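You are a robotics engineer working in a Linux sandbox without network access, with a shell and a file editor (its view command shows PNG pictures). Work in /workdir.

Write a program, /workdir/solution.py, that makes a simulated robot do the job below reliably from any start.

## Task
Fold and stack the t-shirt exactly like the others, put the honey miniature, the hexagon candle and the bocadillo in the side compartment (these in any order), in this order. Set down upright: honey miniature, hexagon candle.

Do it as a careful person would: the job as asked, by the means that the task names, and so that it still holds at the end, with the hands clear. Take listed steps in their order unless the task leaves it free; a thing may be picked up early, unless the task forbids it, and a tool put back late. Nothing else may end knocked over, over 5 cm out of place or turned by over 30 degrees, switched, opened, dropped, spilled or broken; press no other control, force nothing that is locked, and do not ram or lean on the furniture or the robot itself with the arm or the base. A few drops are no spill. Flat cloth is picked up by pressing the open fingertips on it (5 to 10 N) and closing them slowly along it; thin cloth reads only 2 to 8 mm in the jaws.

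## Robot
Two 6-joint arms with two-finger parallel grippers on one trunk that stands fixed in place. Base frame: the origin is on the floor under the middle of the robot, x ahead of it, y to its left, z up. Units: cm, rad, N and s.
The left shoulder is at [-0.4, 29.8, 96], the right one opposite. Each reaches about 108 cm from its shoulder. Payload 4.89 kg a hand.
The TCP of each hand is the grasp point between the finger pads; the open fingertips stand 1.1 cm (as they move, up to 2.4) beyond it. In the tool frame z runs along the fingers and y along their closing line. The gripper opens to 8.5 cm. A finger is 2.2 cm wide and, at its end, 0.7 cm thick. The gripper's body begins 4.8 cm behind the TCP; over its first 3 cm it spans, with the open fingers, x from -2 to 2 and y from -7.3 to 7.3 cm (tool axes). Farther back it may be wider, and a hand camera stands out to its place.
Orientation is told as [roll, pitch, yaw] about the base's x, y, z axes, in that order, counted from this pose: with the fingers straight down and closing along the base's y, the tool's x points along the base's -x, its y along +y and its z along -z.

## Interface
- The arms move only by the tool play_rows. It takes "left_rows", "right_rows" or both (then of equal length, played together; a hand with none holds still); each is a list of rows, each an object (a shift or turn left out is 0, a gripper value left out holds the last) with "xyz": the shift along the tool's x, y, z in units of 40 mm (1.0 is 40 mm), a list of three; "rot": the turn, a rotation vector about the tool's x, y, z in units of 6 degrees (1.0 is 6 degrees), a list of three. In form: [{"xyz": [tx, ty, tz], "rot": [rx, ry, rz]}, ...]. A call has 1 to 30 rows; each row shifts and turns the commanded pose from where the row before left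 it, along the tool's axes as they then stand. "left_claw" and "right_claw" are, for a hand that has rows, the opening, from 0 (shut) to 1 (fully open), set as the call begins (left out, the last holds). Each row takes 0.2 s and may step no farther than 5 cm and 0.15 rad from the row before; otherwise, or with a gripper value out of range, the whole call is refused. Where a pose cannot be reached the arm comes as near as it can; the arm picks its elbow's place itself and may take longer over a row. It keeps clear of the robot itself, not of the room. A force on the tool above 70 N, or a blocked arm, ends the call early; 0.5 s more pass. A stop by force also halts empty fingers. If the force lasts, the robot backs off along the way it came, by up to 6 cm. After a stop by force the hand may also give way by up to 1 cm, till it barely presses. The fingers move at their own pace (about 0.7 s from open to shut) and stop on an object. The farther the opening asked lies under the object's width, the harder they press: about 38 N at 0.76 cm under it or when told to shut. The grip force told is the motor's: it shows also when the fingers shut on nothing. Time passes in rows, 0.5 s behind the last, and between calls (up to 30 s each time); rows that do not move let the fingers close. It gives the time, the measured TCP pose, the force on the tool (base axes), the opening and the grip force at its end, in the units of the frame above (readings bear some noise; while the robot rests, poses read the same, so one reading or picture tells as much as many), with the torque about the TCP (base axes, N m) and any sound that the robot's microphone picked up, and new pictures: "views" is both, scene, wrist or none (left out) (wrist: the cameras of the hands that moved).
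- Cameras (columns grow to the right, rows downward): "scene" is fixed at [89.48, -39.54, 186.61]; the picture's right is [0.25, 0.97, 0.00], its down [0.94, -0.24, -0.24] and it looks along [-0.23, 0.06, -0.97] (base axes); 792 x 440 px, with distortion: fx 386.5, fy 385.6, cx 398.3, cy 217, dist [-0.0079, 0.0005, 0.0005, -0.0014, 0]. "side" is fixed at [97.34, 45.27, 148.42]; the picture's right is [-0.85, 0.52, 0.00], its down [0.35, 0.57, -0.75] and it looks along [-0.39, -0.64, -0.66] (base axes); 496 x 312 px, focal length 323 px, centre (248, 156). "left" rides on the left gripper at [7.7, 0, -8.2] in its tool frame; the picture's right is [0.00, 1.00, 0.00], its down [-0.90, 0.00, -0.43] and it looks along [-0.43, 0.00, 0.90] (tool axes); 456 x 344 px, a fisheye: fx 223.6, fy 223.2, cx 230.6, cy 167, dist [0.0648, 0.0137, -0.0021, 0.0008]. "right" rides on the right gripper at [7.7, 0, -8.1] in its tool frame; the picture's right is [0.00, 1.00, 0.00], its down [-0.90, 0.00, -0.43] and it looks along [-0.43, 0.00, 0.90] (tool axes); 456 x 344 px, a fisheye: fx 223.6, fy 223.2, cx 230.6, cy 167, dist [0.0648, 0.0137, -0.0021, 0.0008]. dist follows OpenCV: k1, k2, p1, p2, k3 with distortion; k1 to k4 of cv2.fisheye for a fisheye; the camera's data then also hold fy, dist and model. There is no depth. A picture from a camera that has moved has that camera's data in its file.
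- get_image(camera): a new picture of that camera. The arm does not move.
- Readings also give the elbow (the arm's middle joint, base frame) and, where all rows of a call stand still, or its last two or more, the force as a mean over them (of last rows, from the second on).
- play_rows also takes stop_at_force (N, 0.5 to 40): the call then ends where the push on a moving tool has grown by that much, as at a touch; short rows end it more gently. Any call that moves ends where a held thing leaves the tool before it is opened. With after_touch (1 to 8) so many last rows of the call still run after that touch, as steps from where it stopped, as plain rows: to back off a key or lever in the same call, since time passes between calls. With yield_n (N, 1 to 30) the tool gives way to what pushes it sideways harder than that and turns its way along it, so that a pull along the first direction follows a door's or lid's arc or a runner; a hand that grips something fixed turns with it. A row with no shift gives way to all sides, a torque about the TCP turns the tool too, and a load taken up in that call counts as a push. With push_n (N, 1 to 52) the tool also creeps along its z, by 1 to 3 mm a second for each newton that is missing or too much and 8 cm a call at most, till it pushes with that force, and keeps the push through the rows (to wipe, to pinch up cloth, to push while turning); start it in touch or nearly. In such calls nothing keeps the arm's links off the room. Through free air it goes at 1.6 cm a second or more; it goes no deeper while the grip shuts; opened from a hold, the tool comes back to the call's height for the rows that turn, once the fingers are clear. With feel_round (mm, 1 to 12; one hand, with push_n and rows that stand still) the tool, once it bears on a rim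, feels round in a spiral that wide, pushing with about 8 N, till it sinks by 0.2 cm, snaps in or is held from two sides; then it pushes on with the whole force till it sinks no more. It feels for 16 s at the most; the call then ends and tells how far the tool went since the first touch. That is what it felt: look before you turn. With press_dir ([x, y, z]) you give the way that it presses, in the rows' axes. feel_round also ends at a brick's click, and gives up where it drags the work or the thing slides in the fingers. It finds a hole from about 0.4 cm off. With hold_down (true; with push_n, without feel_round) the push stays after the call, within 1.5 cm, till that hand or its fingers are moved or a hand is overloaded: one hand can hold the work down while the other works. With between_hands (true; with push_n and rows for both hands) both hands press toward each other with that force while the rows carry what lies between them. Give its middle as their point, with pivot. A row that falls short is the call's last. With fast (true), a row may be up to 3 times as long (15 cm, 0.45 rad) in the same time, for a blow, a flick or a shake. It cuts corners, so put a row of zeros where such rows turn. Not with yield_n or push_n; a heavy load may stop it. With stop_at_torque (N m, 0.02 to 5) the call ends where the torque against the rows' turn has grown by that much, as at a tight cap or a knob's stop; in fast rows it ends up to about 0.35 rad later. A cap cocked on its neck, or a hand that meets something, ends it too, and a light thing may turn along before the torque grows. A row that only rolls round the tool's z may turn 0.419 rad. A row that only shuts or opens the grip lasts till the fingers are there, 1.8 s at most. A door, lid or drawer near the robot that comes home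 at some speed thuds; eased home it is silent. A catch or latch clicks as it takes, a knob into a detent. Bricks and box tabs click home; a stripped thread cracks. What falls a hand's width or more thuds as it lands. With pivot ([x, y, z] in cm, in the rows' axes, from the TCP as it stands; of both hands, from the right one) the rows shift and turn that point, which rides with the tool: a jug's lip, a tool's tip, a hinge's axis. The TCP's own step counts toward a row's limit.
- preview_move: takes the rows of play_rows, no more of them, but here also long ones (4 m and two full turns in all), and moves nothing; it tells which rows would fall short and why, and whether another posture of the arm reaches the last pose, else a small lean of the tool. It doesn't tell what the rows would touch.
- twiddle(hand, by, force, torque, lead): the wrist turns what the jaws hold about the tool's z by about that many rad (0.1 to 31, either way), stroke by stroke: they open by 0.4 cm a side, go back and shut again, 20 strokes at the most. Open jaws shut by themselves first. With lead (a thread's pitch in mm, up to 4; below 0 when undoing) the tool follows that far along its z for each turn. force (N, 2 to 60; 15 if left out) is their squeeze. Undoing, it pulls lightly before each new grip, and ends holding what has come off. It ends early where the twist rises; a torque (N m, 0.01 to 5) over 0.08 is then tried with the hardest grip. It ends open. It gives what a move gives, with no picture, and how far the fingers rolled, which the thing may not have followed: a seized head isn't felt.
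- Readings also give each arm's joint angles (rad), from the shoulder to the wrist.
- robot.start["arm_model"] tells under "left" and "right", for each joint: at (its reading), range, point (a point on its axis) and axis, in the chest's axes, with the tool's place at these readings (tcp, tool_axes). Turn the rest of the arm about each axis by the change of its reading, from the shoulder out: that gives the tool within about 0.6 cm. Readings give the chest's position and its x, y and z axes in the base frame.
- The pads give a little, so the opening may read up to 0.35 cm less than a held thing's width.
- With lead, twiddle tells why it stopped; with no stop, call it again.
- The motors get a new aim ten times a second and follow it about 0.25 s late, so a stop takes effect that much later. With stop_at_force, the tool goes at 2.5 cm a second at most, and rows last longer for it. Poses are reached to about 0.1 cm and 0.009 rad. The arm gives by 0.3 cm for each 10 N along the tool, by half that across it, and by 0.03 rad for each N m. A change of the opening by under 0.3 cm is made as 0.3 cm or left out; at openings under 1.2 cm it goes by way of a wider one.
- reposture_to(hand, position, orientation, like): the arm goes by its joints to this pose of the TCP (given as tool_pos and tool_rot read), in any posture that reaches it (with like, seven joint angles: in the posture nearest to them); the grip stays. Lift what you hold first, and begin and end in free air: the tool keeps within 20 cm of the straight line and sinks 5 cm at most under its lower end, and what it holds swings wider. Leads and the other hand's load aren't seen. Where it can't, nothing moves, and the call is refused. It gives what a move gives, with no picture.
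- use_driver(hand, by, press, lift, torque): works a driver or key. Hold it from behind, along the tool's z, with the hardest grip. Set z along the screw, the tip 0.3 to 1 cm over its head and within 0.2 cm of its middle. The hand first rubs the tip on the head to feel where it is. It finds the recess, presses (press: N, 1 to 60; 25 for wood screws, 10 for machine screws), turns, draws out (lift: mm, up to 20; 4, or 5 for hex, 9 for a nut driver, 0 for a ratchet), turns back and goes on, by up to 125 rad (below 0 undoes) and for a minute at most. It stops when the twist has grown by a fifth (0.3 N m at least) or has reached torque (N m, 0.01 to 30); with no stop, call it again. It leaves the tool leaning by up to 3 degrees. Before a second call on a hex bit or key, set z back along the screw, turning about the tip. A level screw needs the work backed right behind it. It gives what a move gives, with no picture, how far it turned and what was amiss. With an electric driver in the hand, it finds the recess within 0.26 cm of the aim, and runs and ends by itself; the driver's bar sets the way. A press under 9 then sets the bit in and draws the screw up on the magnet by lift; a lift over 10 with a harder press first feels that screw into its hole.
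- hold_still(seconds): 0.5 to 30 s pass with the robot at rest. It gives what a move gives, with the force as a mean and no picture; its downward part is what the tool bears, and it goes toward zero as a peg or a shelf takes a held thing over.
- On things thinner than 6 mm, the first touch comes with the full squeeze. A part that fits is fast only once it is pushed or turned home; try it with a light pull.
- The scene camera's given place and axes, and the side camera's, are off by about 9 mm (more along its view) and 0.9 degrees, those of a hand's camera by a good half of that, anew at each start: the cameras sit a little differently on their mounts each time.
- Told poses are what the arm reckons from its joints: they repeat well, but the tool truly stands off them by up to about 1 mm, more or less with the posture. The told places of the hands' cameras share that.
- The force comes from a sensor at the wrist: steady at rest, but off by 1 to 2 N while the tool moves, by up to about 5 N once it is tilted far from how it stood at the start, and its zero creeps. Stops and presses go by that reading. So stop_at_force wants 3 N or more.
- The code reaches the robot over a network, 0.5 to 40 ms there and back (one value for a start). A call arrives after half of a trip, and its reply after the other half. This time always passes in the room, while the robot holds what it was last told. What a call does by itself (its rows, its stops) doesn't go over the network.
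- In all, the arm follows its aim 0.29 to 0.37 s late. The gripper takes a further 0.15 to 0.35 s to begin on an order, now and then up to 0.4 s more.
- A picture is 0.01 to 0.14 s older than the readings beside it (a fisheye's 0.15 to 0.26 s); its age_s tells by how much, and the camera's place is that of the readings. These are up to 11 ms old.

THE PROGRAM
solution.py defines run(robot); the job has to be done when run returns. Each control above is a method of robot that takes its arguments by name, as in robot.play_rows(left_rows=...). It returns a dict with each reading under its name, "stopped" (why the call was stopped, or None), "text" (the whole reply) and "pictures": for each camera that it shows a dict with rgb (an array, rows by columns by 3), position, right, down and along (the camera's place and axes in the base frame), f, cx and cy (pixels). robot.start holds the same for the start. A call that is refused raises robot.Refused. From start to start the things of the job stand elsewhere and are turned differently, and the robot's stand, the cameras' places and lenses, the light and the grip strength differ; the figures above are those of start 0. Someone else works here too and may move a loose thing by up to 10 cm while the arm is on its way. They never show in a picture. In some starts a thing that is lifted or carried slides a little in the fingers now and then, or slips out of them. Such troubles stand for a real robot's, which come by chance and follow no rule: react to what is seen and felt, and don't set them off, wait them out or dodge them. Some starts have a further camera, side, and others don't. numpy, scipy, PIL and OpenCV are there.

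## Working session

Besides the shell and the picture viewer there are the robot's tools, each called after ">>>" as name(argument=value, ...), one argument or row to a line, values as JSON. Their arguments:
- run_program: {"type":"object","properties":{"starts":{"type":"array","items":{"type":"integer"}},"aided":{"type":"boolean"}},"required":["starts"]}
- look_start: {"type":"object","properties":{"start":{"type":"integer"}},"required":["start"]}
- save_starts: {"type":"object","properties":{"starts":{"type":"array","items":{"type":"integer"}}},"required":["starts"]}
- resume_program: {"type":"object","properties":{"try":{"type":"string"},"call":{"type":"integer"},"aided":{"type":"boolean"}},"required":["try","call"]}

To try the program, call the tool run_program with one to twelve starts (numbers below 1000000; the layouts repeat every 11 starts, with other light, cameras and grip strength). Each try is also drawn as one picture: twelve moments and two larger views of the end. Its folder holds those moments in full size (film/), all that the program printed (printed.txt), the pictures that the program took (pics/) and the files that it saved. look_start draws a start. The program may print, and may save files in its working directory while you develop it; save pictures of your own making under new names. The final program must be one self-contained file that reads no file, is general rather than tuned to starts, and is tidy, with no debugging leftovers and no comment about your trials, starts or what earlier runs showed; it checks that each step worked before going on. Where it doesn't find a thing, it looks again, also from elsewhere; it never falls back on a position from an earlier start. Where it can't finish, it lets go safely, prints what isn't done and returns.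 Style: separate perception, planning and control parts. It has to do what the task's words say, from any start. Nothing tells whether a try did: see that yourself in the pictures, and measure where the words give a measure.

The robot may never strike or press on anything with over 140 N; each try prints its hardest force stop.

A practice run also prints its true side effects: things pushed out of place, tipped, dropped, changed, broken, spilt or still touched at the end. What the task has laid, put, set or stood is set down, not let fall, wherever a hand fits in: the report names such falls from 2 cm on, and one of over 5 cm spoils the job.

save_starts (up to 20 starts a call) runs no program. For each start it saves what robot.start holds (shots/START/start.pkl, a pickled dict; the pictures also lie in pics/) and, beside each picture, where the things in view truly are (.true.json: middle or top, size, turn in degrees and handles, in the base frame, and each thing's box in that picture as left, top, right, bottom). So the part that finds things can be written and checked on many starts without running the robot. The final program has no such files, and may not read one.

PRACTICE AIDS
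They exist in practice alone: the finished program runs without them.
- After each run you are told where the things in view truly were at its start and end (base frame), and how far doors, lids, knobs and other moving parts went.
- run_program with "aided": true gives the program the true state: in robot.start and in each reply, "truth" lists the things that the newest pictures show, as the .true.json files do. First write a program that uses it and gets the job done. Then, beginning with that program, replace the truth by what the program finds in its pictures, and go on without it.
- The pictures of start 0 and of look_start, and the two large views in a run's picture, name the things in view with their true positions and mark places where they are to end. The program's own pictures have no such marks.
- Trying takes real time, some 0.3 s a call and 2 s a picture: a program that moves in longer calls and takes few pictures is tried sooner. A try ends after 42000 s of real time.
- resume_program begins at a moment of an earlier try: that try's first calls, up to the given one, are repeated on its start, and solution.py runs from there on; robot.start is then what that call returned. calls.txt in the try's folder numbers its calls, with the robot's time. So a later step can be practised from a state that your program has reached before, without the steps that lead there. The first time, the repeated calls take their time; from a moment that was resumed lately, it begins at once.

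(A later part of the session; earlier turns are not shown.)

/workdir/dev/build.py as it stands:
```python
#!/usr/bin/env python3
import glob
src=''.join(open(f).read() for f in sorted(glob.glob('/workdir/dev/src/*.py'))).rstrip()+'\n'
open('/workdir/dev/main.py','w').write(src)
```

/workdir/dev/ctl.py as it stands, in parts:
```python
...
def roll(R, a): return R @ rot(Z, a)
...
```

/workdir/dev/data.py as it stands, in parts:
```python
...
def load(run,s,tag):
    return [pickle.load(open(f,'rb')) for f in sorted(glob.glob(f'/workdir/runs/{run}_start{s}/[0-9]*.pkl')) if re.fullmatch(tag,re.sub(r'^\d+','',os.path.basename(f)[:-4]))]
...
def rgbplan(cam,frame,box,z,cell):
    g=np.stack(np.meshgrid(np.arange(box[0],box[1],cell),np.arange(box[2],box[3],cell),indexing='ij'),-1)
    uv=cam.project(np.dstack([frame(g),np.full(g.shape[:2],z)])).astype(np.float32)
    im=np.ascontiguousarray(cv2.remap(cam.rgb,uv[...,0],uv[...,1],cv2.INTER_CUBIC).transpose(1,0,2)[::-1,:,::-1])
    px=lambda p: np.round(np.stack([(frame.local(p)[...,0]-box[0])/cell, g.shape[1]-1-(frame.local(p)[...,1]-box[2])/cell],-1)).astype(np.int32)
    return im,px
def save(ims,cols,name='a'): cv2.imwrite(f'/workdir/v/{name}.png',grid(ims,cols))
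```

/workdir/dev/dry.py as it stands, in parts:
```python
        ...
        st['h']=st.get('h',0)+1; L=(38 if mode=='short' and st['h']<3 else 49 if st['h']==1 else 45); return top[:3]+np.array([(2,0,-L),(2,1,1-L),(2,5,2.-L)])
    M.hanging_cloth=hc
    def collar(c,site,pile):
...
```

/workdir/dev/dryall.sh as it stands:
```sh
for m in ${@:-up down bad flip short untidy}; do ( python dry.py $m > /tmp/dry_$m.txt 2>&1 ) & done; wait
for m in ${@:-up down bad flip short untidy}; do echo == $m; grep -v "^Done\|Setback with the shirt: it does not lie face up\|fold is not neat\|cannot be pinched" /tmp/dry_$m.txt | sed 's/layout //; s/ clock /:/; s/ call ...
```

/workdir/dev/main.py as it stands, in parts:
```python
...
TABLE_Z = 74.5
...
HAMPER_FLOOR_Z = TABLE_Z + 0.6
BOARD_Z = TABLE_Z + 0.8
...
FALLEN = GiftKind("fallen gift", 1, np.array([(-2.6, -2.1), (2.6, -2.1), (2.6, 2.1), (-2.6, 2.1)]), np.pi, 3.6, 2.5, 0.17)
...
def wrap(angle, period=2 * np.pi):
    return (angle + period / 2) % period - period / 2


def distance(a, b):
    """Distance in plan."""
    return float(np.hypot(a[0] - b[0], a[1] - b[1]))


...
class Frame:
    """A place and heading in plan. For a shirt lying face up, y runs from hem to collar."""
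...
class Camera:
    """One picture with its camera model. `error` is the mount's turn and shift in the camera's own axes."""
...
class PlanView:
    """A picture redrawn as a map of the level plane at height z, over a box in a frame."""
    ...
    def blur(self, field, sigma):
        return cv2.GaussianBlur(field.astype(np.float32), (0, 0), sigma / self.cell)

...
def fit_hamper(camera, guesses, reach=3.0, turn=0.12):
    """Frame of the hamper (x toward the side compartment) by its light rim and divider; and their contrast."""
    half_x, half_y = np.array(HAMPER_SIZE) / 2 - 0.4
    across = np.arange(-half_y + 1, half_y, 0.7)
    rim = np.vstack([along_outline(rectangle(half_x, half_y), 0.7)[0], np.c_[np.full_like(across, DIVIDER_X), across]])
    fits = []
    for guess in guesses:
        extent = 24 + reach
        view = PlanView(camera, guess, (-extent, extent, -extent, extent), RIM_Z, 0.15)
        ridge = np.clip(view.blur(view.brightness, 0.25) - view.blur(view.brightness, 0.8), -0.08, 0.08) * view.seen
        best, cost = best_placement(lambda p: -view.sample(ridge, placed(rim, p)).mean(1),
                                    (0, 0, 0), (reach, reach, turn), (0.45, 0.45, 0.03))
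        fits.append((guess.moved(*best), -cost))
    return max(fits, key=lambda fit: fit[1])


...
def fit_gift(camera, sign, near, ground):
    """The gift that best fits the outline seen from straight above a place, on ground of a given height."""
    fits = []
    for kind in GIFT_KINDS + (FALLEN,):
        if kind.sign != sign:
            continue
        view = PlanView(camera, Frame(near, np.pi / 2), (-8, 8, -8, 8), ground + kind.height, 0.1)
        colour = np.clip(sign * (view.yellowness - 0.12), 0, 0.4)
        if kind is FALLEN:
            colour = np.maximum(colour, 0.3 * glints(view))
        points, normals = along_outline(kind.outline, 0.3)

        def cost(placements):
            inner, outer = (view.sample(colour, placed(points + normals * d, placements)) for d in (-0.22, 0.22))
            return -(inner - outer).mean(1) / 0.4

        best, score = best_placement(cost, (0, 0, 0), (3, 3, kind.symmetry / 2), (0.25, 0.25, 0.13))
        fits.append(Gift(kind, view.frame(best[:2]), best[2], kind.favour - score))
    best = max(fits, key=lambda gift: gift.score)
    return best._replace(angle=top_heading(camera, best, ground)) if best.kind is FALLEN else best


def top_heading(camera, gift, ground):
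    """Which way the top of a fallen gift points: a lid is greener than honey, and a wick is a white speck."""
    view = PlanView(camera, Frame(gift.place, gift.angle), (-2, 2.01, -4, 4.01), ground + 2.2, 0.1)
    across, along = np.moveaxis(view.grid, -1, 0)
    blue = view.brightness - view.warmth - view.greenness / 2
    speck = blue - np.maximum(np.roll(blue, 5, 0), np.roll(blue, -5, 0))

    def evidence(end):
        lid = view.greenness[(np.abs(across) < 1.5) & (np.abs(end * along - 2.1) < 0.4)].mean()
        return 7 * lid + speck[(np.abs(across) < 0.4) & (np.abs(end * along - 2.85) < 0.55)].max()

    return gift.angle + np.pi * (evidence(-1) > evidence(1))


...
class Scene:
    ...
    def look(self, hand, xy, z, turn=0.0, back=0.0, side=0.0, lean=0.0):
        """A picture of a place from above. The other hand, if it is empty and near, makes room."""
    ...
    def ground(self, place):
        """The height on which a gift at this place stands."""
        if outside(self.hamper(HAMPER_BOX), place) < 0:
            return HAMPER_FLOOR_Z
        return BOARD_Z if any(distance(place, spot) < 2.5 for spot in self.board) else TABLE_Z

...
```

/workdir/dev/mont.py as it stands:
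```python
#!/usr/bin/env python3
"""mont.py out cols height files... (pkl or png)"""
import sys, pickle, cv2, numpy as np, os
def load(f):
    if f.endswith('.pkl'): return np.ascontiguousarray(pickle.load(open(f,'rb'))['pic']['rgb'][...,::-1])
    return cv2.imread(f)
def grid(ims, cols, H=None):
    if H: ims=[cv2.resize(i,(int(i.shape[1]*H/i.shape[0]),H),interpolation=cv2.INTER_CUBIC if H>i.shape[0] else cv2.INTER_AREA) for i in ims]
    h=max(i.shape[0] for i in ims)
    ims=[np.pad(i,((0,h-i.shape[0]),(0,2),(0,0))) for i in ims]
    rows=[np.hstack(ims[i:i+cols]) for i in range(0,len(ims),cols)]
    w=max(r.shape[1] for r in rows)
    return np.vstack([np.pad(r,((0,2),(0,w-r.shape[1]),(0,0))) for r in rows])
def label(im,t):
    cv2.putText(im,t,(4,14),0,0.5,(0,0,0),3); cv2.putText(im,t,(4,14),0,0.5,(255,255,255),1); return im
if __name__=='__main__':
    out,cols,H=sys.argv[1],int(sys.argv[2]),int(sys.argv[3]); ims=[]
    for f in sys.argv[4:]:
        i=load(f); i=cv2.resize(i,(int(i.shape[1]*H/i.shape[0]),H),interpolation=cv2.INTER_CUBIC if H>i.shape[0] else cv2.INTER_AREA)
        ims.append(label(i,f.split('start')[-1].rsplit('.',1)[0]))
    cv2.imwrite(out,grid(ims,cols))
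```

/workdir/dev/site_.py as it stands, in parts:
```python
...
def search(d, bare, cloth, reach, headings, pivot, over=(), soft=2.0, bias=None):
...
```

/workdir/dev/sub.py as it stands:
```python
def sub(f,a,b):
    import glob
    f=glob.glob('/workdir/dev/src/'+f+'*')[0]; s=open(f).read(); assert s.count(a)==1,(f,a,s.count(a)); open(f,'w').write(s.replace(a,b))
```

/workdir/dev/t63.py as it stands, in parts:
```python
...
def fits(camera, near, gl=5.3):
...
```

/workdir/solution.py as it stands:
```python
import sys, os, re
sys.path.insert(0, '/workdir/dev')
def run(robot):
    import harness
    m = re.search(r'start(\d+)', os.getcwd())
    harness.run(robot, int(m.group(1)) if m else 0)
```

View /workdir/v/a.png

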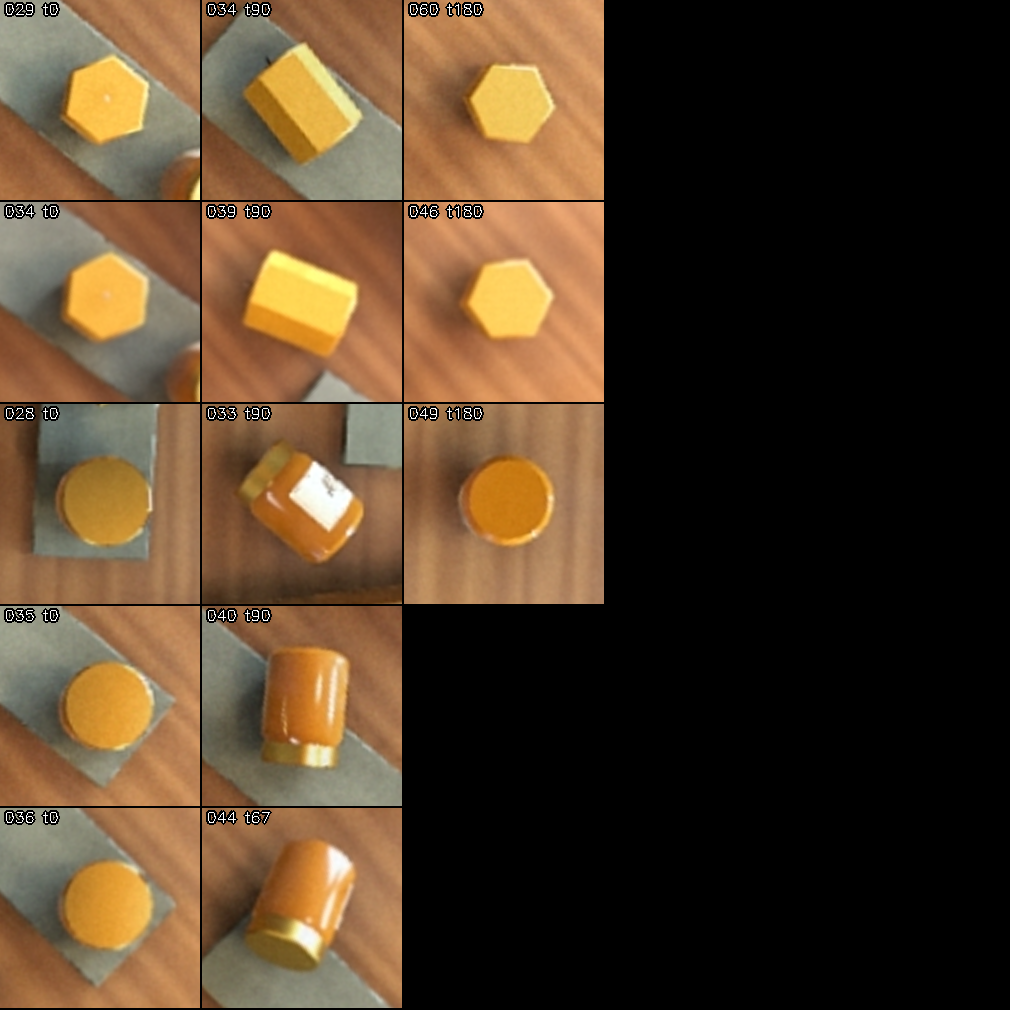

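```bash
cd /workdir/dev; cat > t71.py <<'EOF'
from data import *
from main import *
import sys
cases=[]
for folder in sorted(glob.glob('/workdir/runs/02[34]_start*')):
    heads={}
    for l in open(folder+'/log.txt'):
        if 'TOPPLED' in l:
            n='hon' if 'honey' in l[:60] else 'hex'
            m=re.search(r'\] (-?[\d.]+)',l.split('TOPPLED')[1]); heads[n]=float(m.group(1))*(1 if '023_' in folder else np.pi/180)
    for f in sorted(glob.glob(folder+'/*inspect_*.pkl')+glob.glob(folder+'/*h??93_*.pkl')+glob.glob(folder+'/*h??88_*.pkl')):
        d=pickle.load(open(f,'rb')); cam=Camera(d['pic'],d['error'])
        ts=[t for t in d['truth'] or [] if t['name'][:3] in heads and distance(t['centre'],cam.position)<6.5 and t['centre'][2]>70 and 60<t['tilt']<120]
        if not ts: continue
        t=ts[0]; n=t['name'][:3]; g=min((TABLE_Z,HAMPER_FLOOR_Z,BOARD_Z),key=lambda z:abs(z-t['centre'][2]+(2.1 if n=='hon' else 1.8)))
        x=fit_gift(cam,1,np.array(t['centre'][:2]),g)
        if x.kind is not FALLEN: continue
        a=heads[n]+wrap(x.angle-heads[n],np.pi)
        cases.append((n,f[14:],cam,x._replace(angle=a),g,abs(wrap(x.angle-heads[n]))<np.pi/2,abs(wrap(x.angle-heads[n],np.pi))))
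pickle.dump(cases,open('fallen.pkl','wb'))
ims=[]
for n,f,cam,x,g,ok,dev in sorted(cases,key=lambda c:c[:2]):
    ims.append(label(rgbplan(cam,Frame(x.place,x.angle),(-3,3,-4.5,4.5),g+2.1,0.065)[0],f[9:13]+f[14:17][1:]+(' ' if ok else ' X')))
save(ims,14); print(len(ims))
EOF
python t71.py
```

```text
94
```

View /workdir/v/a.png

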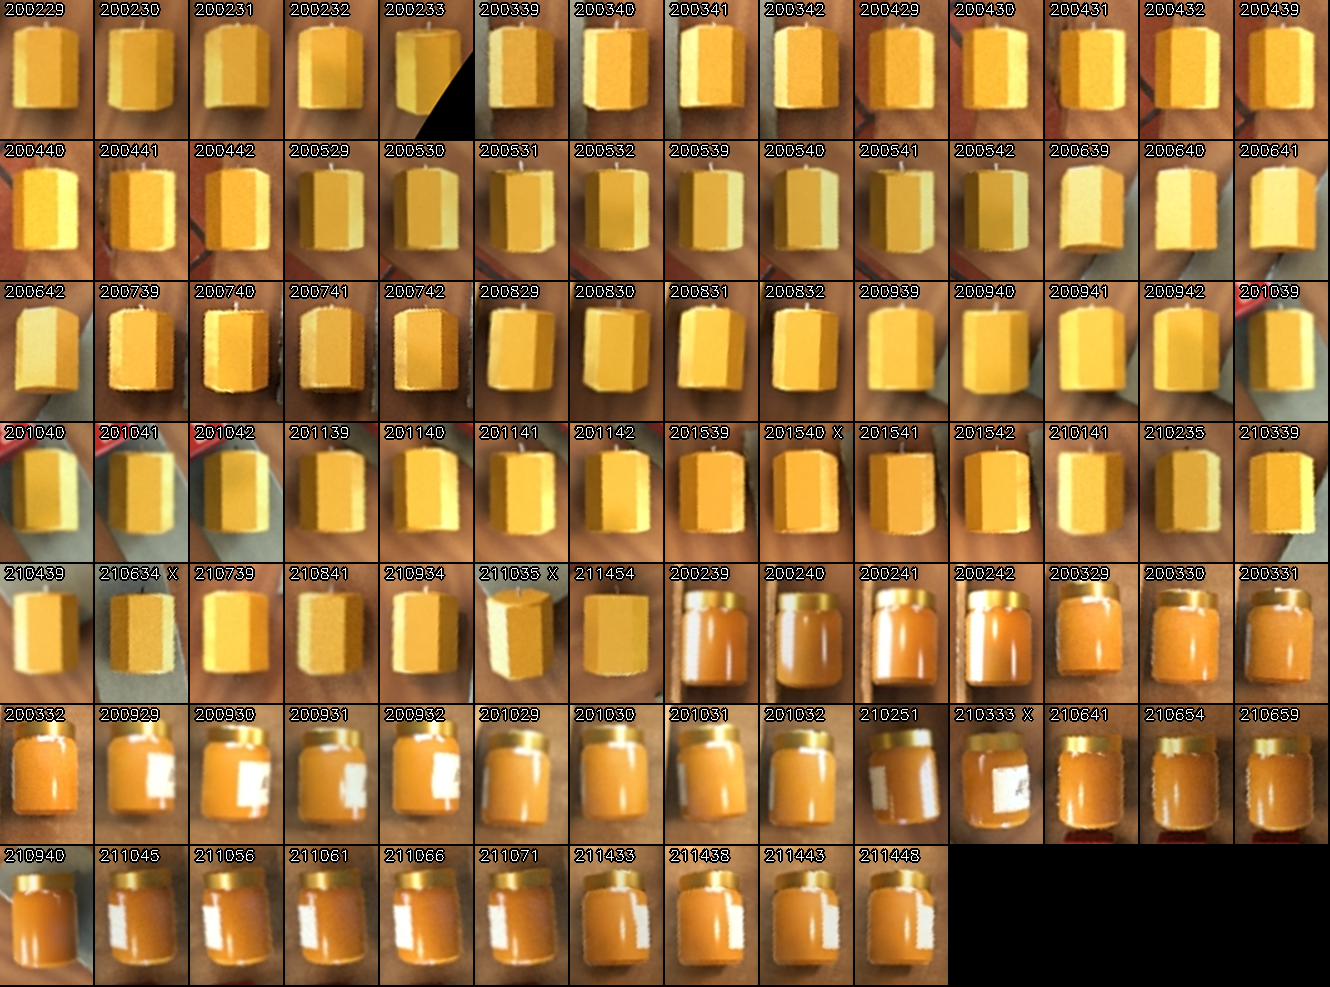

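```bash
cd /workdir/dev; cat > t72.py <<'EOF'
from data import *
from main import *
cases=pickle.load(open('fallen.pkl','rb'))
def ev(camera,gift,ground):
    view = PlanView(camera, Frame(gift.place, gift.angle), (-2, 2.01, -4, 4.01), ground + 2.0, 0.1)
    across, along = np.moveaxis(view.grid, -1, 0)
    out=[]
    for field in (view.brightness - view.warmth - view.greenness / 2, view.brightness):
        field=ndimage.uniform_filter1d(field,4,1)
        sides=np.array([field-np.roll(field,k,0) for k in (4,-4)])
        line=np.maximum(sides.min(0),-sides.max(0))
        out.append(np.diff([line[(np.abs(across) < 0.45) & (np.abs(end * along - 3.0) < 0.35)].max() for end in (-1,1)])[0])
    out.append(np.diff([view.greenness[(np.abs(across) < 1.3) & (np.abs(end * along - 2.2) < 0.35)].mean() for end in (-1,1)])[0])
    g=view.blur(view.greenness,.2)
    out.append(np.diff([g[(np.abs(across) < 1.3).any(1)].mean(0)[np.abs(end*along[0]-2.2)<.6].max() for end in (-1,1)])[0])
    return np.array(out)
for n in ('hex','hon'):
    r=np.array([ev(*c[2:5]) for c in cases if c[0]==n]); print(n); print(np.percentile(r,[0,5,20,50,100],axis=0).round(3))
    for w in (1,2,4):
      for k in (2,3):
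        tot=r[:,0]+r[:,1]+w*r[:,k]; print(w,k,(tot<0).sum(),np.sort(tot)[:5].round(3))
EOF
python t72.py
```

```text
hex
[[-0.24 -0.26 -0.06 -0.09]
 [-0.03 -0.12 -0.02 -0.06]
 [ 0.17  0.05 -0.   -0.01]
 [ 0.39  0.15  0.02  0.01]
 [ 0.84  0.41  0.15  0.09]]
1 2 4 [-0.4  -0.3  -0.19 -0.05  0.  ]
1 3 5 [-0.49 -0.38 -0.3  -0.1  -0.07]
2 2 3 [-0.3  -0.16 -0.03  0.    0.01]
2 3 6 [-0.47 -0.33 -0.27 -0.2  -0.05]
4 2 2 [-0.11 -0.02  0.03  0.04  0.08]
4 3 8 [-0.45 -0.38 -0.22 -0.2  -0.19]
hon
[[-0.63 -0.09 -0.01 -0.05]
 [-0.49 -0.08  0.12  0.08]
 [-0.34 -0.03  0.14  0.12]
 [ 0.09  0.05  0.19  0.19]
 [ 0.67  0.19  0.29  0.24]]
1 2 8 [-0.53 -0.41 -0.35 -0.32 -0.32]
1 3 8 [-0.52 -0.43 -0.36 -0.34 -0.34]
2 2 7 [-0.35 -0.27 -0.21 -0.2  -0.19]
2 3 7 [-0.33 -0.32 -0.24 -0.22 -0.22]
4 2 1 [-0.01  0.    0.04  0.07  0.09]
4 3 2 [-0.11 -0.05  0.    0.01  0.02]
```

```bash
cd /workdir/dev; cat > e25c.py <<'EOF'
from sub import sub
sub('55', '''    best = max(fits, key=lambda gift: gift.score)
    return best._replace(angle=top_heading(camera, best, ground)) if best.kind is FALLEN else best
''', '''    return max(fits, key=lambda gift: gift.score)
''')
s = open('src/55_gift_eyes.py').read()
a = s.index('def top_heading')
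open('src/55_gift_eyes.py', 'w').write(s[:a] + '''def top_heading(cameras, gift, ground):
    """Which way the top of a fallen gift points: a lid is greener than honey, and a wick is a thin pale or dark line."""
    evidence = 0.0
    for camera, end in product(cameras, (1, -1)):
        view = PlanView(camera, Frame(gift.place, gift.angle), (-2, 2.01, -4, 4.01), ground + 2.0, 0.1)
        across, along = np.moveaxis(view.grid, -1, 0)
        blue = ndimage.uniform_filter1d(view.brightness - view.warmth - view.greenness / 2, 4, 1)
        against_sides = np.array([blue - np.roll(blue, cells, 0) for cells in (4, -4)])
        line = np.maximum(against_sides.min(0), -against_sides.max(0))
        wick = line[(np.abs(across) < 0.45) & (np.abs(end * along - 3.0) < 0.35)].max()
        lid = view.greenness[(np.abs(across) < 1.3) & (np.abs(end * along - 2.2) < 0.35)].mean()
        evidence += end * (wick + 6 * lid)
    return gift.angle + np.pi * (evidence < 0)


''')
sub('90', '''        fits = []
        for back, side in ((3, 0), (0, 4), (1, -4)):
            fits.append(fit_gift(self.scene.look(hand, place, 93, 0, back, side), sign, place, self.scene.ground(place)))
            if fits[-1].score > 0.7 and fits[-1].kind is not FALLEN:
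                break
        best = max(fits, key=lambda gift: gift.score)
        return best if best.score > 0.42 else None
''', '''        cameras, fits, ground = [], [], self.scene.ground(place)
        for back, side in ((3, 0), (-2, 4), (-1, -4)):
            cameras.append(self.scene.look(hand, place, 93, 0, back, side))
            fits.append(fit_gift(cameras[-1], sign, place, ground))
            if fits[-1].score > (0.7 if sign > 0 else 0.45) and fits[-1].kind is not FALLEN:
                break
        best = max(fits, key=lambda gift: gift.score)
        if best.kind is FALLEN:
            best = best._replace(angle=top_heading(cameras, best, ground))
        return best if best.score > (0.43 if sign > 0 else 0.35) else None
''')
EOF
python e25c.py; python build.py; sed -i 's/    M.hanging_cloth=hc/    M.hanging_cloth=hc; M.top_heading=lambda c,g,z:g.angle/' dry.py; bash dryall.sh up fallen | cut -c400-; cat > t73.py <<'EOF'
from data import *
from main import *
import collections
cases=pickle.load(open('fallen.pkl','rb')); bad=[c[1] for c in cases if abs(wrap(top_heading([c[2]],c[3],c[4])-c[3].angle))>1]; print(bad)
EOF
python t73.py
```

```text
5;6:228;7:264;8:228;9:261;10:264;


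1;6:253;7:285;8:254;9:288;10:288;

['023_start2015/040hex93_left.pkl', '024_start2110/035inspect_right.pkl']
```

```bash
cd /workdir/dev; cat > e25d.py <<'EOF'
from sub import sub
sub('10', '''np.pi, 3.4, 2.6, 0.0),''', '''np.pi, 3.4, 2.6, 0.12),''')
sub('10', '''its favour makes up for corners that blur in a picture.''', '''its favour makes up for edges that show poorly in a picture.''')
sub('90', '''> (0.7 if sign > 0 else 0.45) and''', '''> 0.7 and''')
sub('90', '''> (0.43 if sign > 0 else 0.35) else''', '''> 0.45 else''')
EOF
python e25d.py; python build.py; bash dryall.sh up | cut -c400-; cp ../solution.py stub.py; cp main.py ../solution.py; python -m pyflakes ../solution.py
```

```text
5;6:228;7:264;8:228;9:261;10:264;
python3.13: No module named pyflakes
```

>>> run_program(
  starts=[3300,3301,3302,3303,3304,3305,3306,3307,3308,3309,3310,3313],
  aided=false,
)

```text
start 3300: the program ran to its end; ended at 339 s after 209 calls; force stops 0; side effects: none; picture: runs/025_start3300/film.png
truly, at the start (base frame, cm): yellow t-shirt middle [86.6, -64.5, 77.7], its own corners (two of the hem, then the upper outer ends) [[89.2, -62.2, 74.7], [85.8, -63.0, 74.6], [76.7, -61.2, 74.6], [94.3, -71.0, 75.0]], the middle of its top edge [84.5, -68.8, 74.7], 20% lying open; honey miniature middle [53.6, -21.0, 78.1], turned -67.0 degrees; side compartment top [58.3, 8.3, 75.1], turned 142.0 degrees; hexagon candle middle [56.5, -27.7, 77.8], turned -67.0 degrees; bocadillo middle [59.6, -34.9, 76.6], turned -67.0 degrees; gift hamper middle [68.3, 0.4, 76.3], turned 142.0 degrees; folded yellow t-shirt middle [72.1, -2.6, 78.2], turned 142.0 degrees; folded yellow t-shirt middle [72.2, -3.3, 76.1], turned 141.0 degrees; gift board middle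 [56.7, -28.1, 74.9], turned -67.0 degrees
truly, at the end (base frame, cm): yellow t-shirt middle [72.4, -1.8, 80.5], its own corners (two of the hem, then the upper outer ends) [[68.8, -9.0, 79.6], [62.6, -4.9, 79.4], [70.8, -4.5, 79.7], [66.5, -2.7, 79.3]], the middle of its top edge [65.9, -10.3, 79.4], 29% lying open; honey miniature middle [63.0, 15.0, 77.9], turned -127.0 degrees; side compartment top [58.2, 8.5, 75.1], turned 142.0 degrees; hexagon candle middle [58.0, 8.5, 77.6], turned 52.0 degrees; bocadillo middle [52.8, 1.6, 76.4], turned 52.0 degrees
Setback with a gift: stopped in row 14 (right hand): the held thing left the tool; the commanded pose is now the measured one
Done.

start 3301: the program ran to its end; ended at 318 s after 189 calls; force stops 0; side effects: none; picture: runs/025_start3301/film.png
truly, at the start (base frame, cm): yellow t-shirt middle [95.2, -68.1, 77.7], its own corners (two of the hem, then the upper outer ends) [[97.3, -65.3, 74.7], [94.1, -66.7, 74.6], [84.8, -66.6, 74.6], [103.9, -73.1, 75.0]], the middle of its top edge [93.8, -72.6, 74.7], 19% lying open; honey miniature middle [57.5, -40.2, 78.1], turned 137.0 degrees; side compartment top [54.6, 1.3, 75.1], turned 120.0 degrees; hexagon candle middle [52.1, -35.3, 77.8], turned 137.0 degrees; bocadillo middle [46.3, -29.9, 76.6], turned 137.0 degrees; gift board middle [51.8, -34.9, 74.9], turned 137.0 degrees; folded yellow t-shirt middle [63.5, -13.9, 78.2], turned 121.0 degrees; gift hamper middle [61.1, -9.7, 76.3], turned 120.0 degrees; folded yellow t-shirt middle [63.2, -13.7, 76.1], turned 120.0 degrees
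truly, at the end (base frame, cm): yellow t-shirt middle [64.7, -12.6, 80.6], its own corners (two of the hem, then the upper outer ends) [[58.4, -16.0, 79.9], [54.9, -13.9, 79.4], [61.5, -13.5, 79.8], [60.0, -11.3, 79.4]], the middle of its top edge [56.1, -19.8, 79.4], 28% lying open; honey miniature middle [47.2, -3.2, 77.9], turned 137.0 degrees; side compartment top [54.7, 1.4, 75.1], turned 121.0 degrees; hexagon candle middle [54.5, 1.2, 77.6], turned -149.0 degrees; bocadillo middle [61.4, 5.5, 76.4], turned -148.0 degrees
Done.

start 3302: the program ran to its end; ended at 854 s after 494 calls; force stops 0; side effects: none; picture: runs/025_start3302/film.png
truly, at the start (base frame, cm): yellow t-shirt middle [77.2, -4.7, 77.7], its own corners (two of the hem, then the upper outer ends) [[80.7, -4.3, 74.7], [77.5, -3.0, 74.6], [71.2, 3.8, 74.6], [79.7, -14.6, 75.0]], the middle of its top edge [73.0, -6.9, 74.7], 19% lying open; honey miniature middle [73.7, 45.1, 78.1], turned 86.0 degrees; side compartment top [97.6, 70.1, 75.1], turned 86.0 degrees; hexagon candle middle [74.2, 52.4, 77.8], turned 86.0 degrees; bocadillo middle [74.7, 60.3, 76.6], turned 86.0 degrees; gift board middle [74.2, 52.9, 74.9], turned 86.0 degrees
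truly, at the end (base frame, cm): yellow t-shirt middle [92.1, -12.2, 77.6], its own corners (two of the hem, then the upper outer ends) [[88.0, -9.5, 74.6], [84.9, -13.5, 74.8], [88.6, -16.8, 75.7], [95.5, -12.8, 74.6]], the middle of its top edge [94.7, -16.4, 77.1], 17% lying open; honey miniature middle [73.7, 45.1, 78.1], turned 86.0 degrees; side compartment top [97.4, 69.9, 75.1], turned 86.0 degrees; hexagon candle middle [74.2, 52.4, 77.8], turned 86.0 degrees; bocadillo middle [74.7, 60.3, 76.6], turned 86.0 degrees
Setback with the shirt: the hands do not hold the ends of its diagonal
Setback with the shirt: it does not lie face up
Setback with the shirt: it does not lie face up
Setback with the shirt: the fold is not neat
Setback with the shirt: it does not lie face up
Setback with the shirt: the lowest corner was not caught
Setback with the shirt: the hands do not hold the ends of its diagonal
Setback with the shirt: the hands do not hold the ends of its diagonal
Not done: fold the t-shirt neatly onto its pile; put the honey miniature in the side compartment; put the hexagon candle in the side compartment; put the bocadillo in the side compartment

start 3303: the program ran to its end; ended at 259 s after 166 calls; force stops 0; side effects: none; picture: runs/025_start3303/film.png
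truly, at the start (base frame, cm): yellow t-shirt middle [82.4, -68.9, 77.7], its own corners (two of the hem, then the upper outer ends) [[84.9, -66.4, 74.7], [81.6, -67.3, 74.6], [72.4, -65.7, 74.6], [90.3, -75.2, 75.0]], the middle of its top edge [80.4, -73.2, 74.7], 19% lying open; honey miniature middle [43.4, -29.7, 78.1], turned -45.0 degrees; side compartment top [46.5, 2.8, 75.1], turned 145.0 degrees; hexagon candle middle [48.6, -34.9, 77.8], turned -45.0 degrees; bocadillo middle [54.2, -40.4, 76.6], turned -45.0 degrees; folded yellow t-shirt middle [61.0, -7.1, 78.2], turned 146.0 degrees; gift board middle [49.0, -35.2, 74.9], turned -45.0 degrees; gift hamper middle [57.0, -4.4, 76.3], turned 145.0 degrees; folded yellow t-shirt middle [61.2, -7.8, 76.1], turned 145.0 degrees
truly, at the end (base frame, cm): yellow t-shirt middle [62.0, -5.8, 80.6], its own corners (two of the hem, then the upper outer ends) [[57.8, -11.5, 79.9], [55.9, -12.2, 79.4], [61.6, -8.3, 80.3], [55.7, -6.5, 79.3]], the middle of its top edge [56.6, -15.5, 79.4], 28% lying open; honey miniature middle [50.9, 9.5, 77.9], turned 41.0 degrees; side compartment top [46.5, 2.8, 75.1], turned 145.0 degrees; hexagon candle middle [46.5, 2.9, 77.6], turned 55.0 degrees; bocadillo middle [41.6, -4.1, 76.4], turned 56.0 degrees
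Done.

start 3304: the program ran to its end; ended at 263 s after 165 calls; force stops 0; side effects: none; picture: runs/025_start3304/film.png
truly, at the start (base frame, cm): yellow t-shirt middle [90.0, -82.6, 77.7], its own corners (two of the hem, then the upper outer ends) [[92.7, -80.4, 74.7], [89.2, -81.1, 74.6], [80.2, -78.8, 74.6], [97.3, -89.6, 75.0]], the middle of its top edge [87.6, -86.8, 74.7], 19% lying open; honey miniature middle [51.3, -40.7, 78.1], turned 156.0 degrees; side compartment top [44.4, -5.0, 75.1], turned 142.0 degrees; hexagon candle middle [44.6, -37.7, 77.8], turned 156.0 degrees; bocadillo middle [37.4, -34.5, 76.6], turned 156.0 degrees; gift board middle [44.2, -37.5, 74.9], turned 156.0 degrees; folded yellow t-shirt middle [58.4, -15.7, 78.2], turned 143.0 degrees; gift hamper middle [54.5, -12.8, 76.3], turned 142.0 degrees; folded yellow t-shirt middle [58.5, -16.5, 76.1], turned 142.0 degrees
truly, at the end (base frame, cm): yellow t-shirt middle [58.5, -15.3, 80.5], its own corners (two of the hem, then the upper outer ends) [[54.1, -21.5, 79.7], [51.2, -20.3, 79.5], [57.3, -17.4, 80.2], [52.6, -16.8, 79.9]], the middle of its top edge [51.8, -24.3, 79.4], 28% lying open; honey miniature middle [39.0, -11.7, 77.9], turned 170.0 degrees; side compartment top [44.4, -5.0, 75.1], turned 142.0 degrees; hexagon candle middle [44.3, -4.9, 77.6], turned -128.0 degrees; bocadillo middle [49.1, 1.5, 76.4], turned -128.0 degrees
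Done.

start 3305: the program ran to its end; ended at 264 s after 165 calls; force stops 0; side effects: none; picture: runs/025_start3305/film.png
truly, at the start (base frame, cm): yellow t-shirt middle [91.8, -69.5, 77.7], its own corners (two of the hem, then the upper outer ends) [[94.5, -67.2, 74.7], [91.0, -67.9, 74.6], [82.0, -65.8, 74.6], [99.3, -76.3, 75.0]], the middle of its top edge [89.6, -73.7, 74.7], 19% lying open; honey miniature middle [49.8, -36.2, 78.1], turned 140.0 degrees; side compartment top [47.2, -3.6, 75.1], turned 150.0 degrees; hexagon candle middle [44.2, -31.5, 77.8], turned 140.0 degrees; bocadillo middle [38.1, -26.4, 76.6], turned 140.0 degrees; folded yellow t-shirt middle [62.5, -12.3, 78.2], turned 150.0 degrees; gift hamper middle [58.3, -10.0, 76.3], turned 150.0 degrees; folded yellow t-shirt middle [62.6, -12.9, 76.1], turned 150.0 degrees; gift board middle [43.8, -31.2, 74.9], turned 140.0 degrees
truly, at the end (base frame, cm): yellow t-shirt middle [63.3, -11.1, 80.5], its own corners (two of the hem, then the upper outer ends) [[60.7, -17.2, 80.5], [57.8, -17.1, 79.9], [61.7, -15.6, 80.6], [57.7, -11.5, 79.3]], the middle of its top edge [58.6, -21.7, 79.4], 28% lying open; honey miniature middle [42.8, -10.9, 77.9], turned 140.0 degrees; side compartment top [47.2, -3.6, 75.1], turned 150.0 degrees; hexagon candle middle [47.0, -3.6, 77.6], turned -120.0 degrees; bocadillo middle [51.1, 3.4, 76.4], turned -120.0 degrees
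Done.

start 3306: the program ran to its end; ended at 260 s after 162 calls; force stops 0; side effects: none; picture: runs/025_start3306/film.png
truly, at the start (base frame, cm): yellow t-shirt middle [95.2, -59.1, 77.7], its own corners (two of the hem, then the upper outer ends) [[98.2, -57.3, 74.7], [94.7, -57.5, 74.6], [86.1, -54.0, 74.6], [101.6, -67.0, 75.0]], the middle of its top edge [92.4, -62.9, 74.7], 19% lying open; honey miniature middle [54.6, -25.8, 78.1], turned 144.0 degrees; side compartment top [54.7, 8.9, 75.1], turned 125.0 degrees; hexagon candle middle [48.7, -21.5, 77.8], turned 144.0 degrees; bocadillo middle [42.4, -16.8, 76.6], turned 144.0 degrees; folded yellow t-shirt middle [64.8, -5.5, 78.2], turned 125.0 degrees; gift hamper middle [62.0, -1.6, 76.3], turned 125.0 degrees; folded yellow t-shirt middle [64.2, -5.2, 76.1], turned 124.0 degrees; gift board middle [48.3, -21.2, 74.9], turned 144.0 degrees
truly, at the end (base frame, cm): yellow t-shirt middle [65.2, -4.9, 80.6], its own corners (two of the hem, then the upper outer ends) [[59.7, -10.5, 79.5], [55.8, -7.3, 79.4], [62.5, -8.1, 80.0], [59.8, -3.2, 79.3]], the middle of its top edge [56.8, -11.8, 79.4], 27% lying open; honey miniature middle [47.8, 4.2, 77.9], turned 148.0 degrees; side compartment top [54.7, 8.9, 75.1], turned 125.0 degrees; hexagon candle middle [54.7, 8.9, 77.6], turned -146.0 degrees; bocadillo middle [61.4, 13.5, 76.4], turned -146.0 degrees
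Done.

start 3307: the program ran to its end; ended at 316 s after 187 calls; force stops 0; side effects: none; picture: runs/025_start3307/film.png
truly, at the start (base frame, cm): yellow t-shirt middle [91.1, -76.5, 77.7], its own corners (two of the hem, then the upper outer ends) [[93.5, -74.0, 74.7], [90.2, -75.1, 74.6], [81.0, -74.0, 74.6], [99.3, -82.4, 75.0]], the middle of its top edge [89.4, -81.0, 74.7], 19% lying open; honey miniature middle [43.2, -30.6, 78.1], turned -46.0 degrees; side compartment top [60.2, -2.5, 75.1], turned 113.0 degrees; hexagon candle middle [48.3, -35.8, 77.8], turned -46.0 degrees; bocadillo middle [53.8, -41.4, 76.6], turned -46.0 degrees; gift hamper middle [65.2, -14.4, 76.3], turned 113.0 degrees; folded yellow t-shirt middle [67.1, -18.8, 78.2], turned 113.0 degrees; gift board middle [48.6, -36.2, 74.9], turned -46.0 degrees; folded yellow t-shirt middle [67.1, -19.0, 76.1], turned 112.0 degrees
truly, at the end (base frame, cm): yellow t-shirt middle [68.1, -17.1, 80.5], its own corners (two of the hem, then the upper outer ends) [[61.3, -21.4, 79.8], [59.1, -18.5, 79.6], [66.0, -18.2, 79.7], [63.1, -14.4, 79.4]], the middle of its top edge [58.6, -22.7, 79.4], 28% lying open; honey miniature middle [67.6, 1.5, 77.9], turned -2.0 degrees; side compartment top [60.2, -2.3, 75.1], turned 113.0 degrees; hexagon candle middle [59.9, -2.3, 77.6], turned 24.0 degrees; bocadillo middle [52.7, -5.5, 76.4], turned 21.0 degrees
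Done.

start 3308: the program ran to its end; ended at 265 s after 170 calls; force stops 0; side effects: none; picture: runs/025_start3308/film.png
truly, at the start (base frame, cm): yellow t-shirt middle [88.8, -81.0, 77.7], its own corners (two of the hem, then the upper outer ends) [[89.8, -77.6, 74.7], [87.3, -80.1, 74.6], [78.6, -83.3, 74.6], [98.8, -82.4, 75.0]], the middle of its top edge [89.3, -85.7, 74.7], 19% lying open; honey miniature middle [38.6, -35.8, 78.1], turned 117.0 degrees; side compartment top [56.9, -7.0, 75.1], turned 124.0 degrees; hexagon candle middle [35.3, -29.3, 77.8], turned 117.0 degrees; bocadillo middle [31.7, -22.3, 76.6], turned 117.0 degrees; gift hamper middle [64.0, -17.7, 76.3], turned 124.0 degrees; folded yellow t-shirt middle [66.7, -21.7, 78.2], turned 124.0 degrees; folded yellow t-shirt middle [66.1, -21.4, 76.1], turned 123.0 degrees; gift board middle [35.1, -28.9, 74.9], turned 117.0 degrees
truly, at the end (base frame, cm): yellow t-shirt middle [67.6, -20.9, 80.5], its own corners (two of the hem, then the upper outer ends) [[62.7, -27.0, 79.5], [59.9, -23.4, 79.4], [63.1, -21.8, 79.8], [62.7, -18.5, 79.3]], the middle of its top edge [59.0, -28.5, 79.4], 29% lying open; honey miniature middle [49.8, -11.7, 77.9], turned 119.0 degrees; side compartment top [56.9, -7.0, 75.1], turned 124.0 degrees; hexagon candle middle [56.8, -7.0, 77.6], turned -147.0 degrees; bocadillo middle [63.6, -2.5, 76.4], turned 33.0 degrees
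Done.

start 3309: the program ran to its end; ended at 308 s after 184 calls; force stops 0; side effects: none; picture: runs/025_start3309/film.png
truly, at the start (base frame, cm): yellow t-shirt middle [86.4, -62.8, 77.7], its own corners (two of the hem, then the upper outer ends) [[89.0, -60.5, 74.7], [85.6, -61.2, 74.6], [76.5, -59.2, 74.6], [93.9, -69.5, 75.0]], the middle of its top edge [84.2, -67.0, 74.7], 20% lying open; honey miniature middle [59.5, -38.9, 78.1], turned 135.0 degrees; side compartment top [52.8, -1.6, 75.1], turned 141.0 degrees; hexagon candle middle [54.3, -33.8, 77.8], turned 135.0 degrees; bocadillo middle [48.7, -28.2, 76.6], turned 135.0 degrees; folded yellow t-shirt middle [66.5, -12.7, 78.2], turned 141.0 degrees; gift hamper middle [62.7, -9.7, 76.3], turned 141.0 degrees; folded yellow t-shirt middle [66.5, -13.4, 76.1], turned 140.0 degrees; gift board middle [54.0, -33.4, 74.9], turned 135.0 degrees
truly, at the end (base frame, cm): yellow t-shirt middle [67.4, -10.3, 80.5], its own corners (two of the hem, then the upper outer ends) [[62.6, -16.9, 79.6], [61.1, -16.6, 79.4], [64.7, -11.5, 79.8], [60.8, -9.8, 79.4]], the middle of its top edge [61.5, -19.6, 79.8], 28% lying open; honey miniature middle [46.9, -8.2, 77.9], turned 140.0 degrees; side compartment top [52.8, -1.0, 75.1], turned 142.0 degrees; hexagon candle middle [52.4, -1.5, 77.6], turned -128.0 degrees; bocadillo middle [57.1, 4.7, 76.4], turned -126.0 degrees
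Done.

start 3310: the program ran to its end; ended at 311 s after 186 calls; force stops 0; side effects: none; picture: runs/025_start3310/film.png
truly, at the start (base frame, cm): yellow t-shirt middle [96.4, -67.8, 77.7], its own corners (two of the hem, then the upper outer ends) [[99.4, -66.0, 74.7], [95.9, -66.2, 74.6], [87.3, -62.8, 74.6], [102.9, -75.6, 75.0]], the middle of its top edge [93.6, -71.6, 74.7], 20% lying open; honey miniature middle [45.2, -28.2, 78.1], turned -14.0 degrees; side compartment top [66.3, 3.9, 75.1], turned 129.0 degrees; hexagon candle middle [52.3, -29.9, 77.8], turned -14.0 degrees; bocadillo middle [60.0, -31.8, 76.6], turned -14.0 degrees
truly, at the end (base frame, cm): yellow t-shirt middle [78.2, -9.2, 80.4], its own corners (two of the hem, then the upper outer ends) [[73.4, -15.3, 79.7], [69.5, -12.2, 79.4], [75.7, -9.6, 79.7], [72.0, -7.8, 79.4]], the middle of its top edge [69.9, -16.6, 79.4], 28% lying open; honey miniature middle [72.4, 9.1, 77.9], turned 24.0 degrees; side compartment top [66.2, 4.0, 75.1], turned 128.0 degrees; hexagon candle middle [66.1, 4.1, 77.6], turned 38.0 degrees; bocadillo middle [59.4, -1.2, 76.4], turned 38.0 degrees
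Done.

start 3313: the simulator could not run this start; take another
```

```bash
cd /workdir/runs; ls -d 025*; ls 025_start3313 2>/dev/null; cat 025_start3313/printed.txt; tail -3 025_start3313/calls.txt; ls 025_start3302/pics | grep png | wc -l; ls 025_start3302/pics | grep png | head -150 | tr '\n' ' '; head -30 025_start3302/calls.txt | cut -c1-200
```

```text
025_start3300
025_start3301
025_start3302
025_start3303
025_start3304
025_start3305
025_start3306
025_start3307
025_start3308
025_start3309
025_start3310
025_start3313
pics
printed.txt
solution.py
153
000_left.png 000_right.png 000_scene.png 000_side.png 002_scene.png 003_right.png 004_left.png 005_side.png 008_left.png 011_left.png 013_left.png 015_left.png 018_left.png 020_left.png 023_left.png 025_left.png 029_right.png 032_right.png 034_right.png 037_right.png 039_right.png 041_right.png 044_right.png 046_right.png 049_left.png 051_left.png 053_left.png 056_scene.png 057_right.png 058_left.png 059_side.png 061_right.png 064_right.png 085_left.png 087_left.png 089_left.png 092_left.png 094_left.png 097_left.png 100_left.png 102_left.png 104_left.png 114_right.png 117_right.png 119_right.png 121_right.png 134_left.png 136_left.png 138_left.png 140_left.png 152_right.png 154_right.png 159_scene.png 160_right.png 161_left.png 162_side.png 164_right.png 166_right.png 168_scene.png 169_right.png 170_left.png 171_side.png 173_right.png 175_right.png 189_left.png 191_left.png 193_left.png 195_left.png 198_left.png 200_left.png 203_left.png 205_left.png 214_right.png 216_right.png 218_right.png 220_right.png 232_right.png 234_right.png 249_left.png 251_left.png 253_left.png 255_left.png 264_right.png 266_right.png 268_right.png 270_right.png 282_right.png 307_right.png 332_right.png 334_right.png 336_right.png 338_right.png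 352_left.png 354_left.png 356_left.png 358_left.png 367_right.png 369_right.png 371_right.png 373_right.png 384_right.png 386_right.png 390_scene.png 391_right.png 392_left.png 393_side.png 395_right.png 397_right.png 399_scene.png 400_right.png 401_left.png 402_side.png 404_right.png 406_right.png 418_left.png 420_left.png 422_left.png 424_left.png 426_left.png 428_left.png 430_left.png 432_left.png 434_left.png 436_left.png 438_left.png 440_left.png 442_left.png 444_left.png 446_left.png 448_left.png 450_left.png 452_left.png 455_left.png 457_left.png 462_scene.png 463_right.png 464_left.png 465_side.png 467_right.png 469_right.png 481_left.png 483_left.png 485_left.png 487_left.png 495_right.png 497_right.png 499_right.png 501_right.png 512_left.png 514_left.png 1 2.5 s play_rows
2 2.5 s get_image
3 2.5 s get_image
4 2.5 s get_image
5 2.5 s get_image
6 4.4 s play_rows
7 6.8 s play_rows
8 6.8 s get_image
9 9.9 s play_rows
10 9.9 s get_image
11 12.2 s play_rows
12 12.2 s get_image
13 14.6 s play_rows
14 14.7 s get_image
15 17.1 s play_rows
16 17.1 s get_image
17 19.8 s play_rows
18 19.8 s get_image
19 22.8 s play_rows
20 22.8 s get_image
21 25.1 s play_rows
22 25.1 s get_image
23 28.2 s play_rows
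24 31.7 s play_rows
25 31.7 s get_image
26 34.7 s play_rows
27 34.8 s get_image
28 37.2 s play_rows
29 37.2 s get_image
30 39.9 s play_rowstail: cannot open '025_start3313/calls.txt' for reading: No such file or directory
```

View /workdir/runs/025_start3302/film.png

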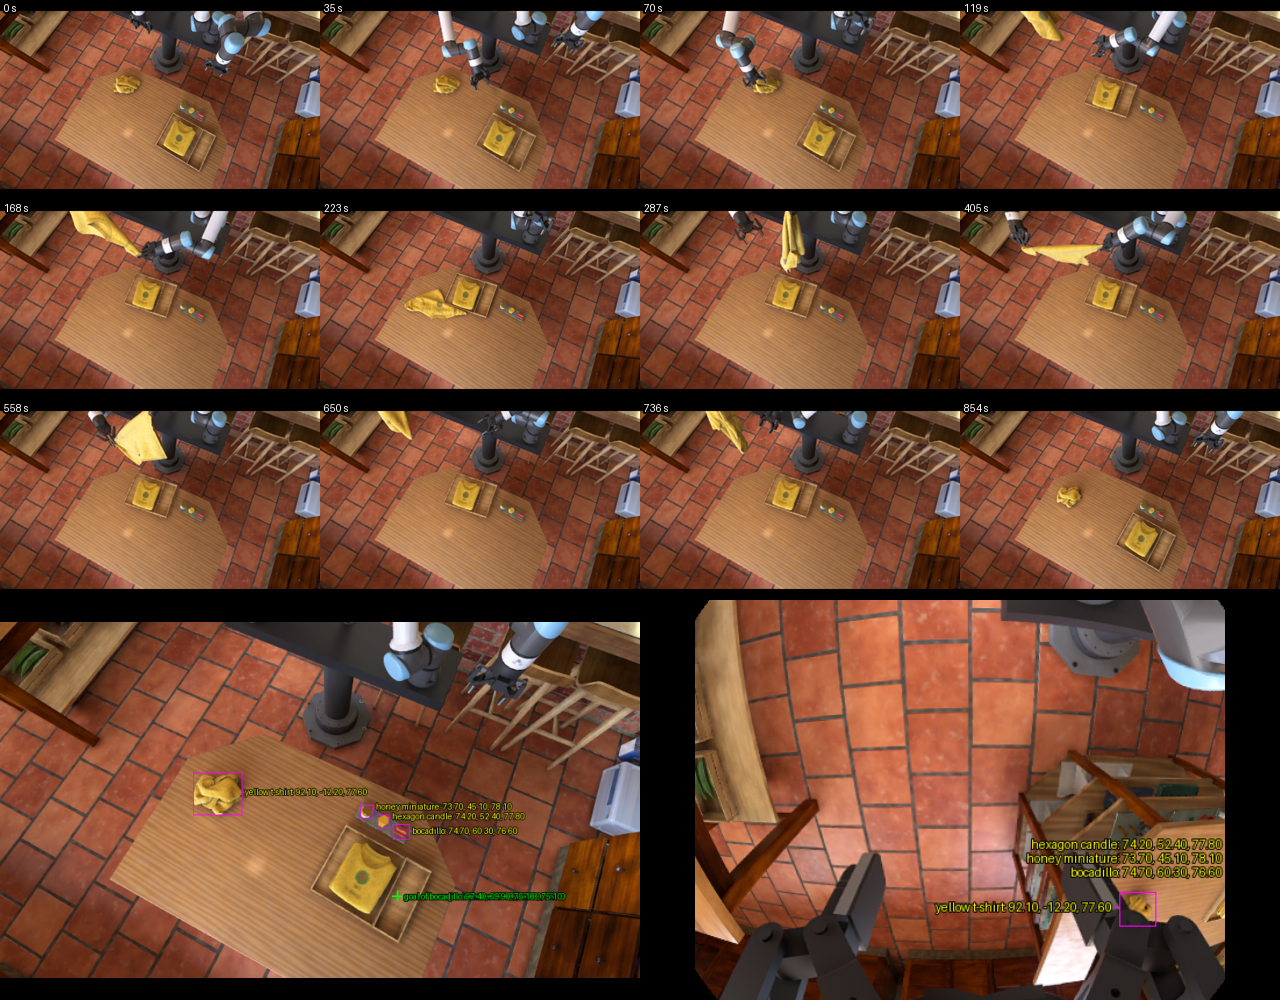

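```bash
cd /workdir/runs; ls -l --time-style=full-iso 025_start3313/pics | awk '{print $7,$9}' | grep png | sort | sed -n '1p;$p'; ls 025_start3313/pics | grep png | tr '\n' ' '; echo; for s in 025_start33*; do echo $s $(ls -l --time-style=full-iso $s/pics | awk '{print $6,substr($7,1,8),$9}' | grep png | sort | tail -1) $(stat -c %y $s/printed.txt | cut -c12-19); done; cat 025_start3302/pics/085_left.json; ls -l --time-style=full-iso 025_start3302/pics | awk '{print substr($7,1,5),$9}' | grep png | awk 'NR%8==0' | tr '\n' ' '
```

```text
00:00:00.000000000 000_left.png
00:00:00.000000000 065_right.png
000_left.png 000_right.png 000_scene.png 000_side.png 002_scene.png 003_right.png 004_left.png 005_side.png 008_left.png 011_left.png 013_left.png 015_left.png 018_left.png 020_left.png 023_left.png 025_left.png 029_right.png 032_right.png 034_right.png 037_right.png 039_right.png 042_right.png 044_right.png 047_right.png 049_left.png 052_left.png 054_left.png 057_scene.png 058_right.png 059_left.png 060_side.png 062_right.png 065_right.png 
025_start3300 1970-01-01 00:00:00 244_left.png 22:02:21
025_start3301 1970-01-01 00:00:00 221_left.png 22:04:17
025_start3302 1970-01-01 00:00:00 541_left.png 02:27:12
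025_start3303 1970-01-01 00:00:00 196_right.png 21:57:36
025_start3304 1970-01-01 00:00:00 194_right.png 21:57:53
025_start3305 1970-01-01 00:00:00 195_right.png 21:57:39
025_start3306 1970-01-01 00:00:00 191_right.png 21:56:02
025_start3307 1970-01-01 00:00:00 220_left.png 22:05:46
025_start3308 1970-01-01 00:00:00 200_right.png 22:00:36
025_start3309 1970-01-01 00:00:00 217_left.png 22:01:14
025_start3310 1970-01-01 00:00:00 219_left.png 22:04:48
025_start3313 1970-01-01 00:00:00 065_right.png 20:52:25
{"position": [60.08, 22.79, 122.61], "right": [0.3325, 0.9431, 0.0009], "down": [0.8512, -0.3004, 0.4303], "along": [0.4061, -0.1422, -0.9027], "f": 223.6, "cx": 230.6, "cy": 167.0, "fy": 223.2, "dist": [0.0648, 0.0137, -0.0021, 0.0008], "model": "fisheye", "age_s": 0.187}00:00 005_side.png 00:00 025_left.png 00:00 046_right.png 00:00 061_right.png 00:00 100_left.png 00:00 136_left.png 00:00 162_side.png 00:00 175_right.png 00:00 205_left.png 00:00 251_left.png 00:00 307_right.png 00:00 358_left.png 00:00 391_right.png 00:00 402_side.png 00:00 428_left.png 00:00 444_left.png 00:00 463_right.png 00:00 487_left.png 00:00 518_left.png 
```

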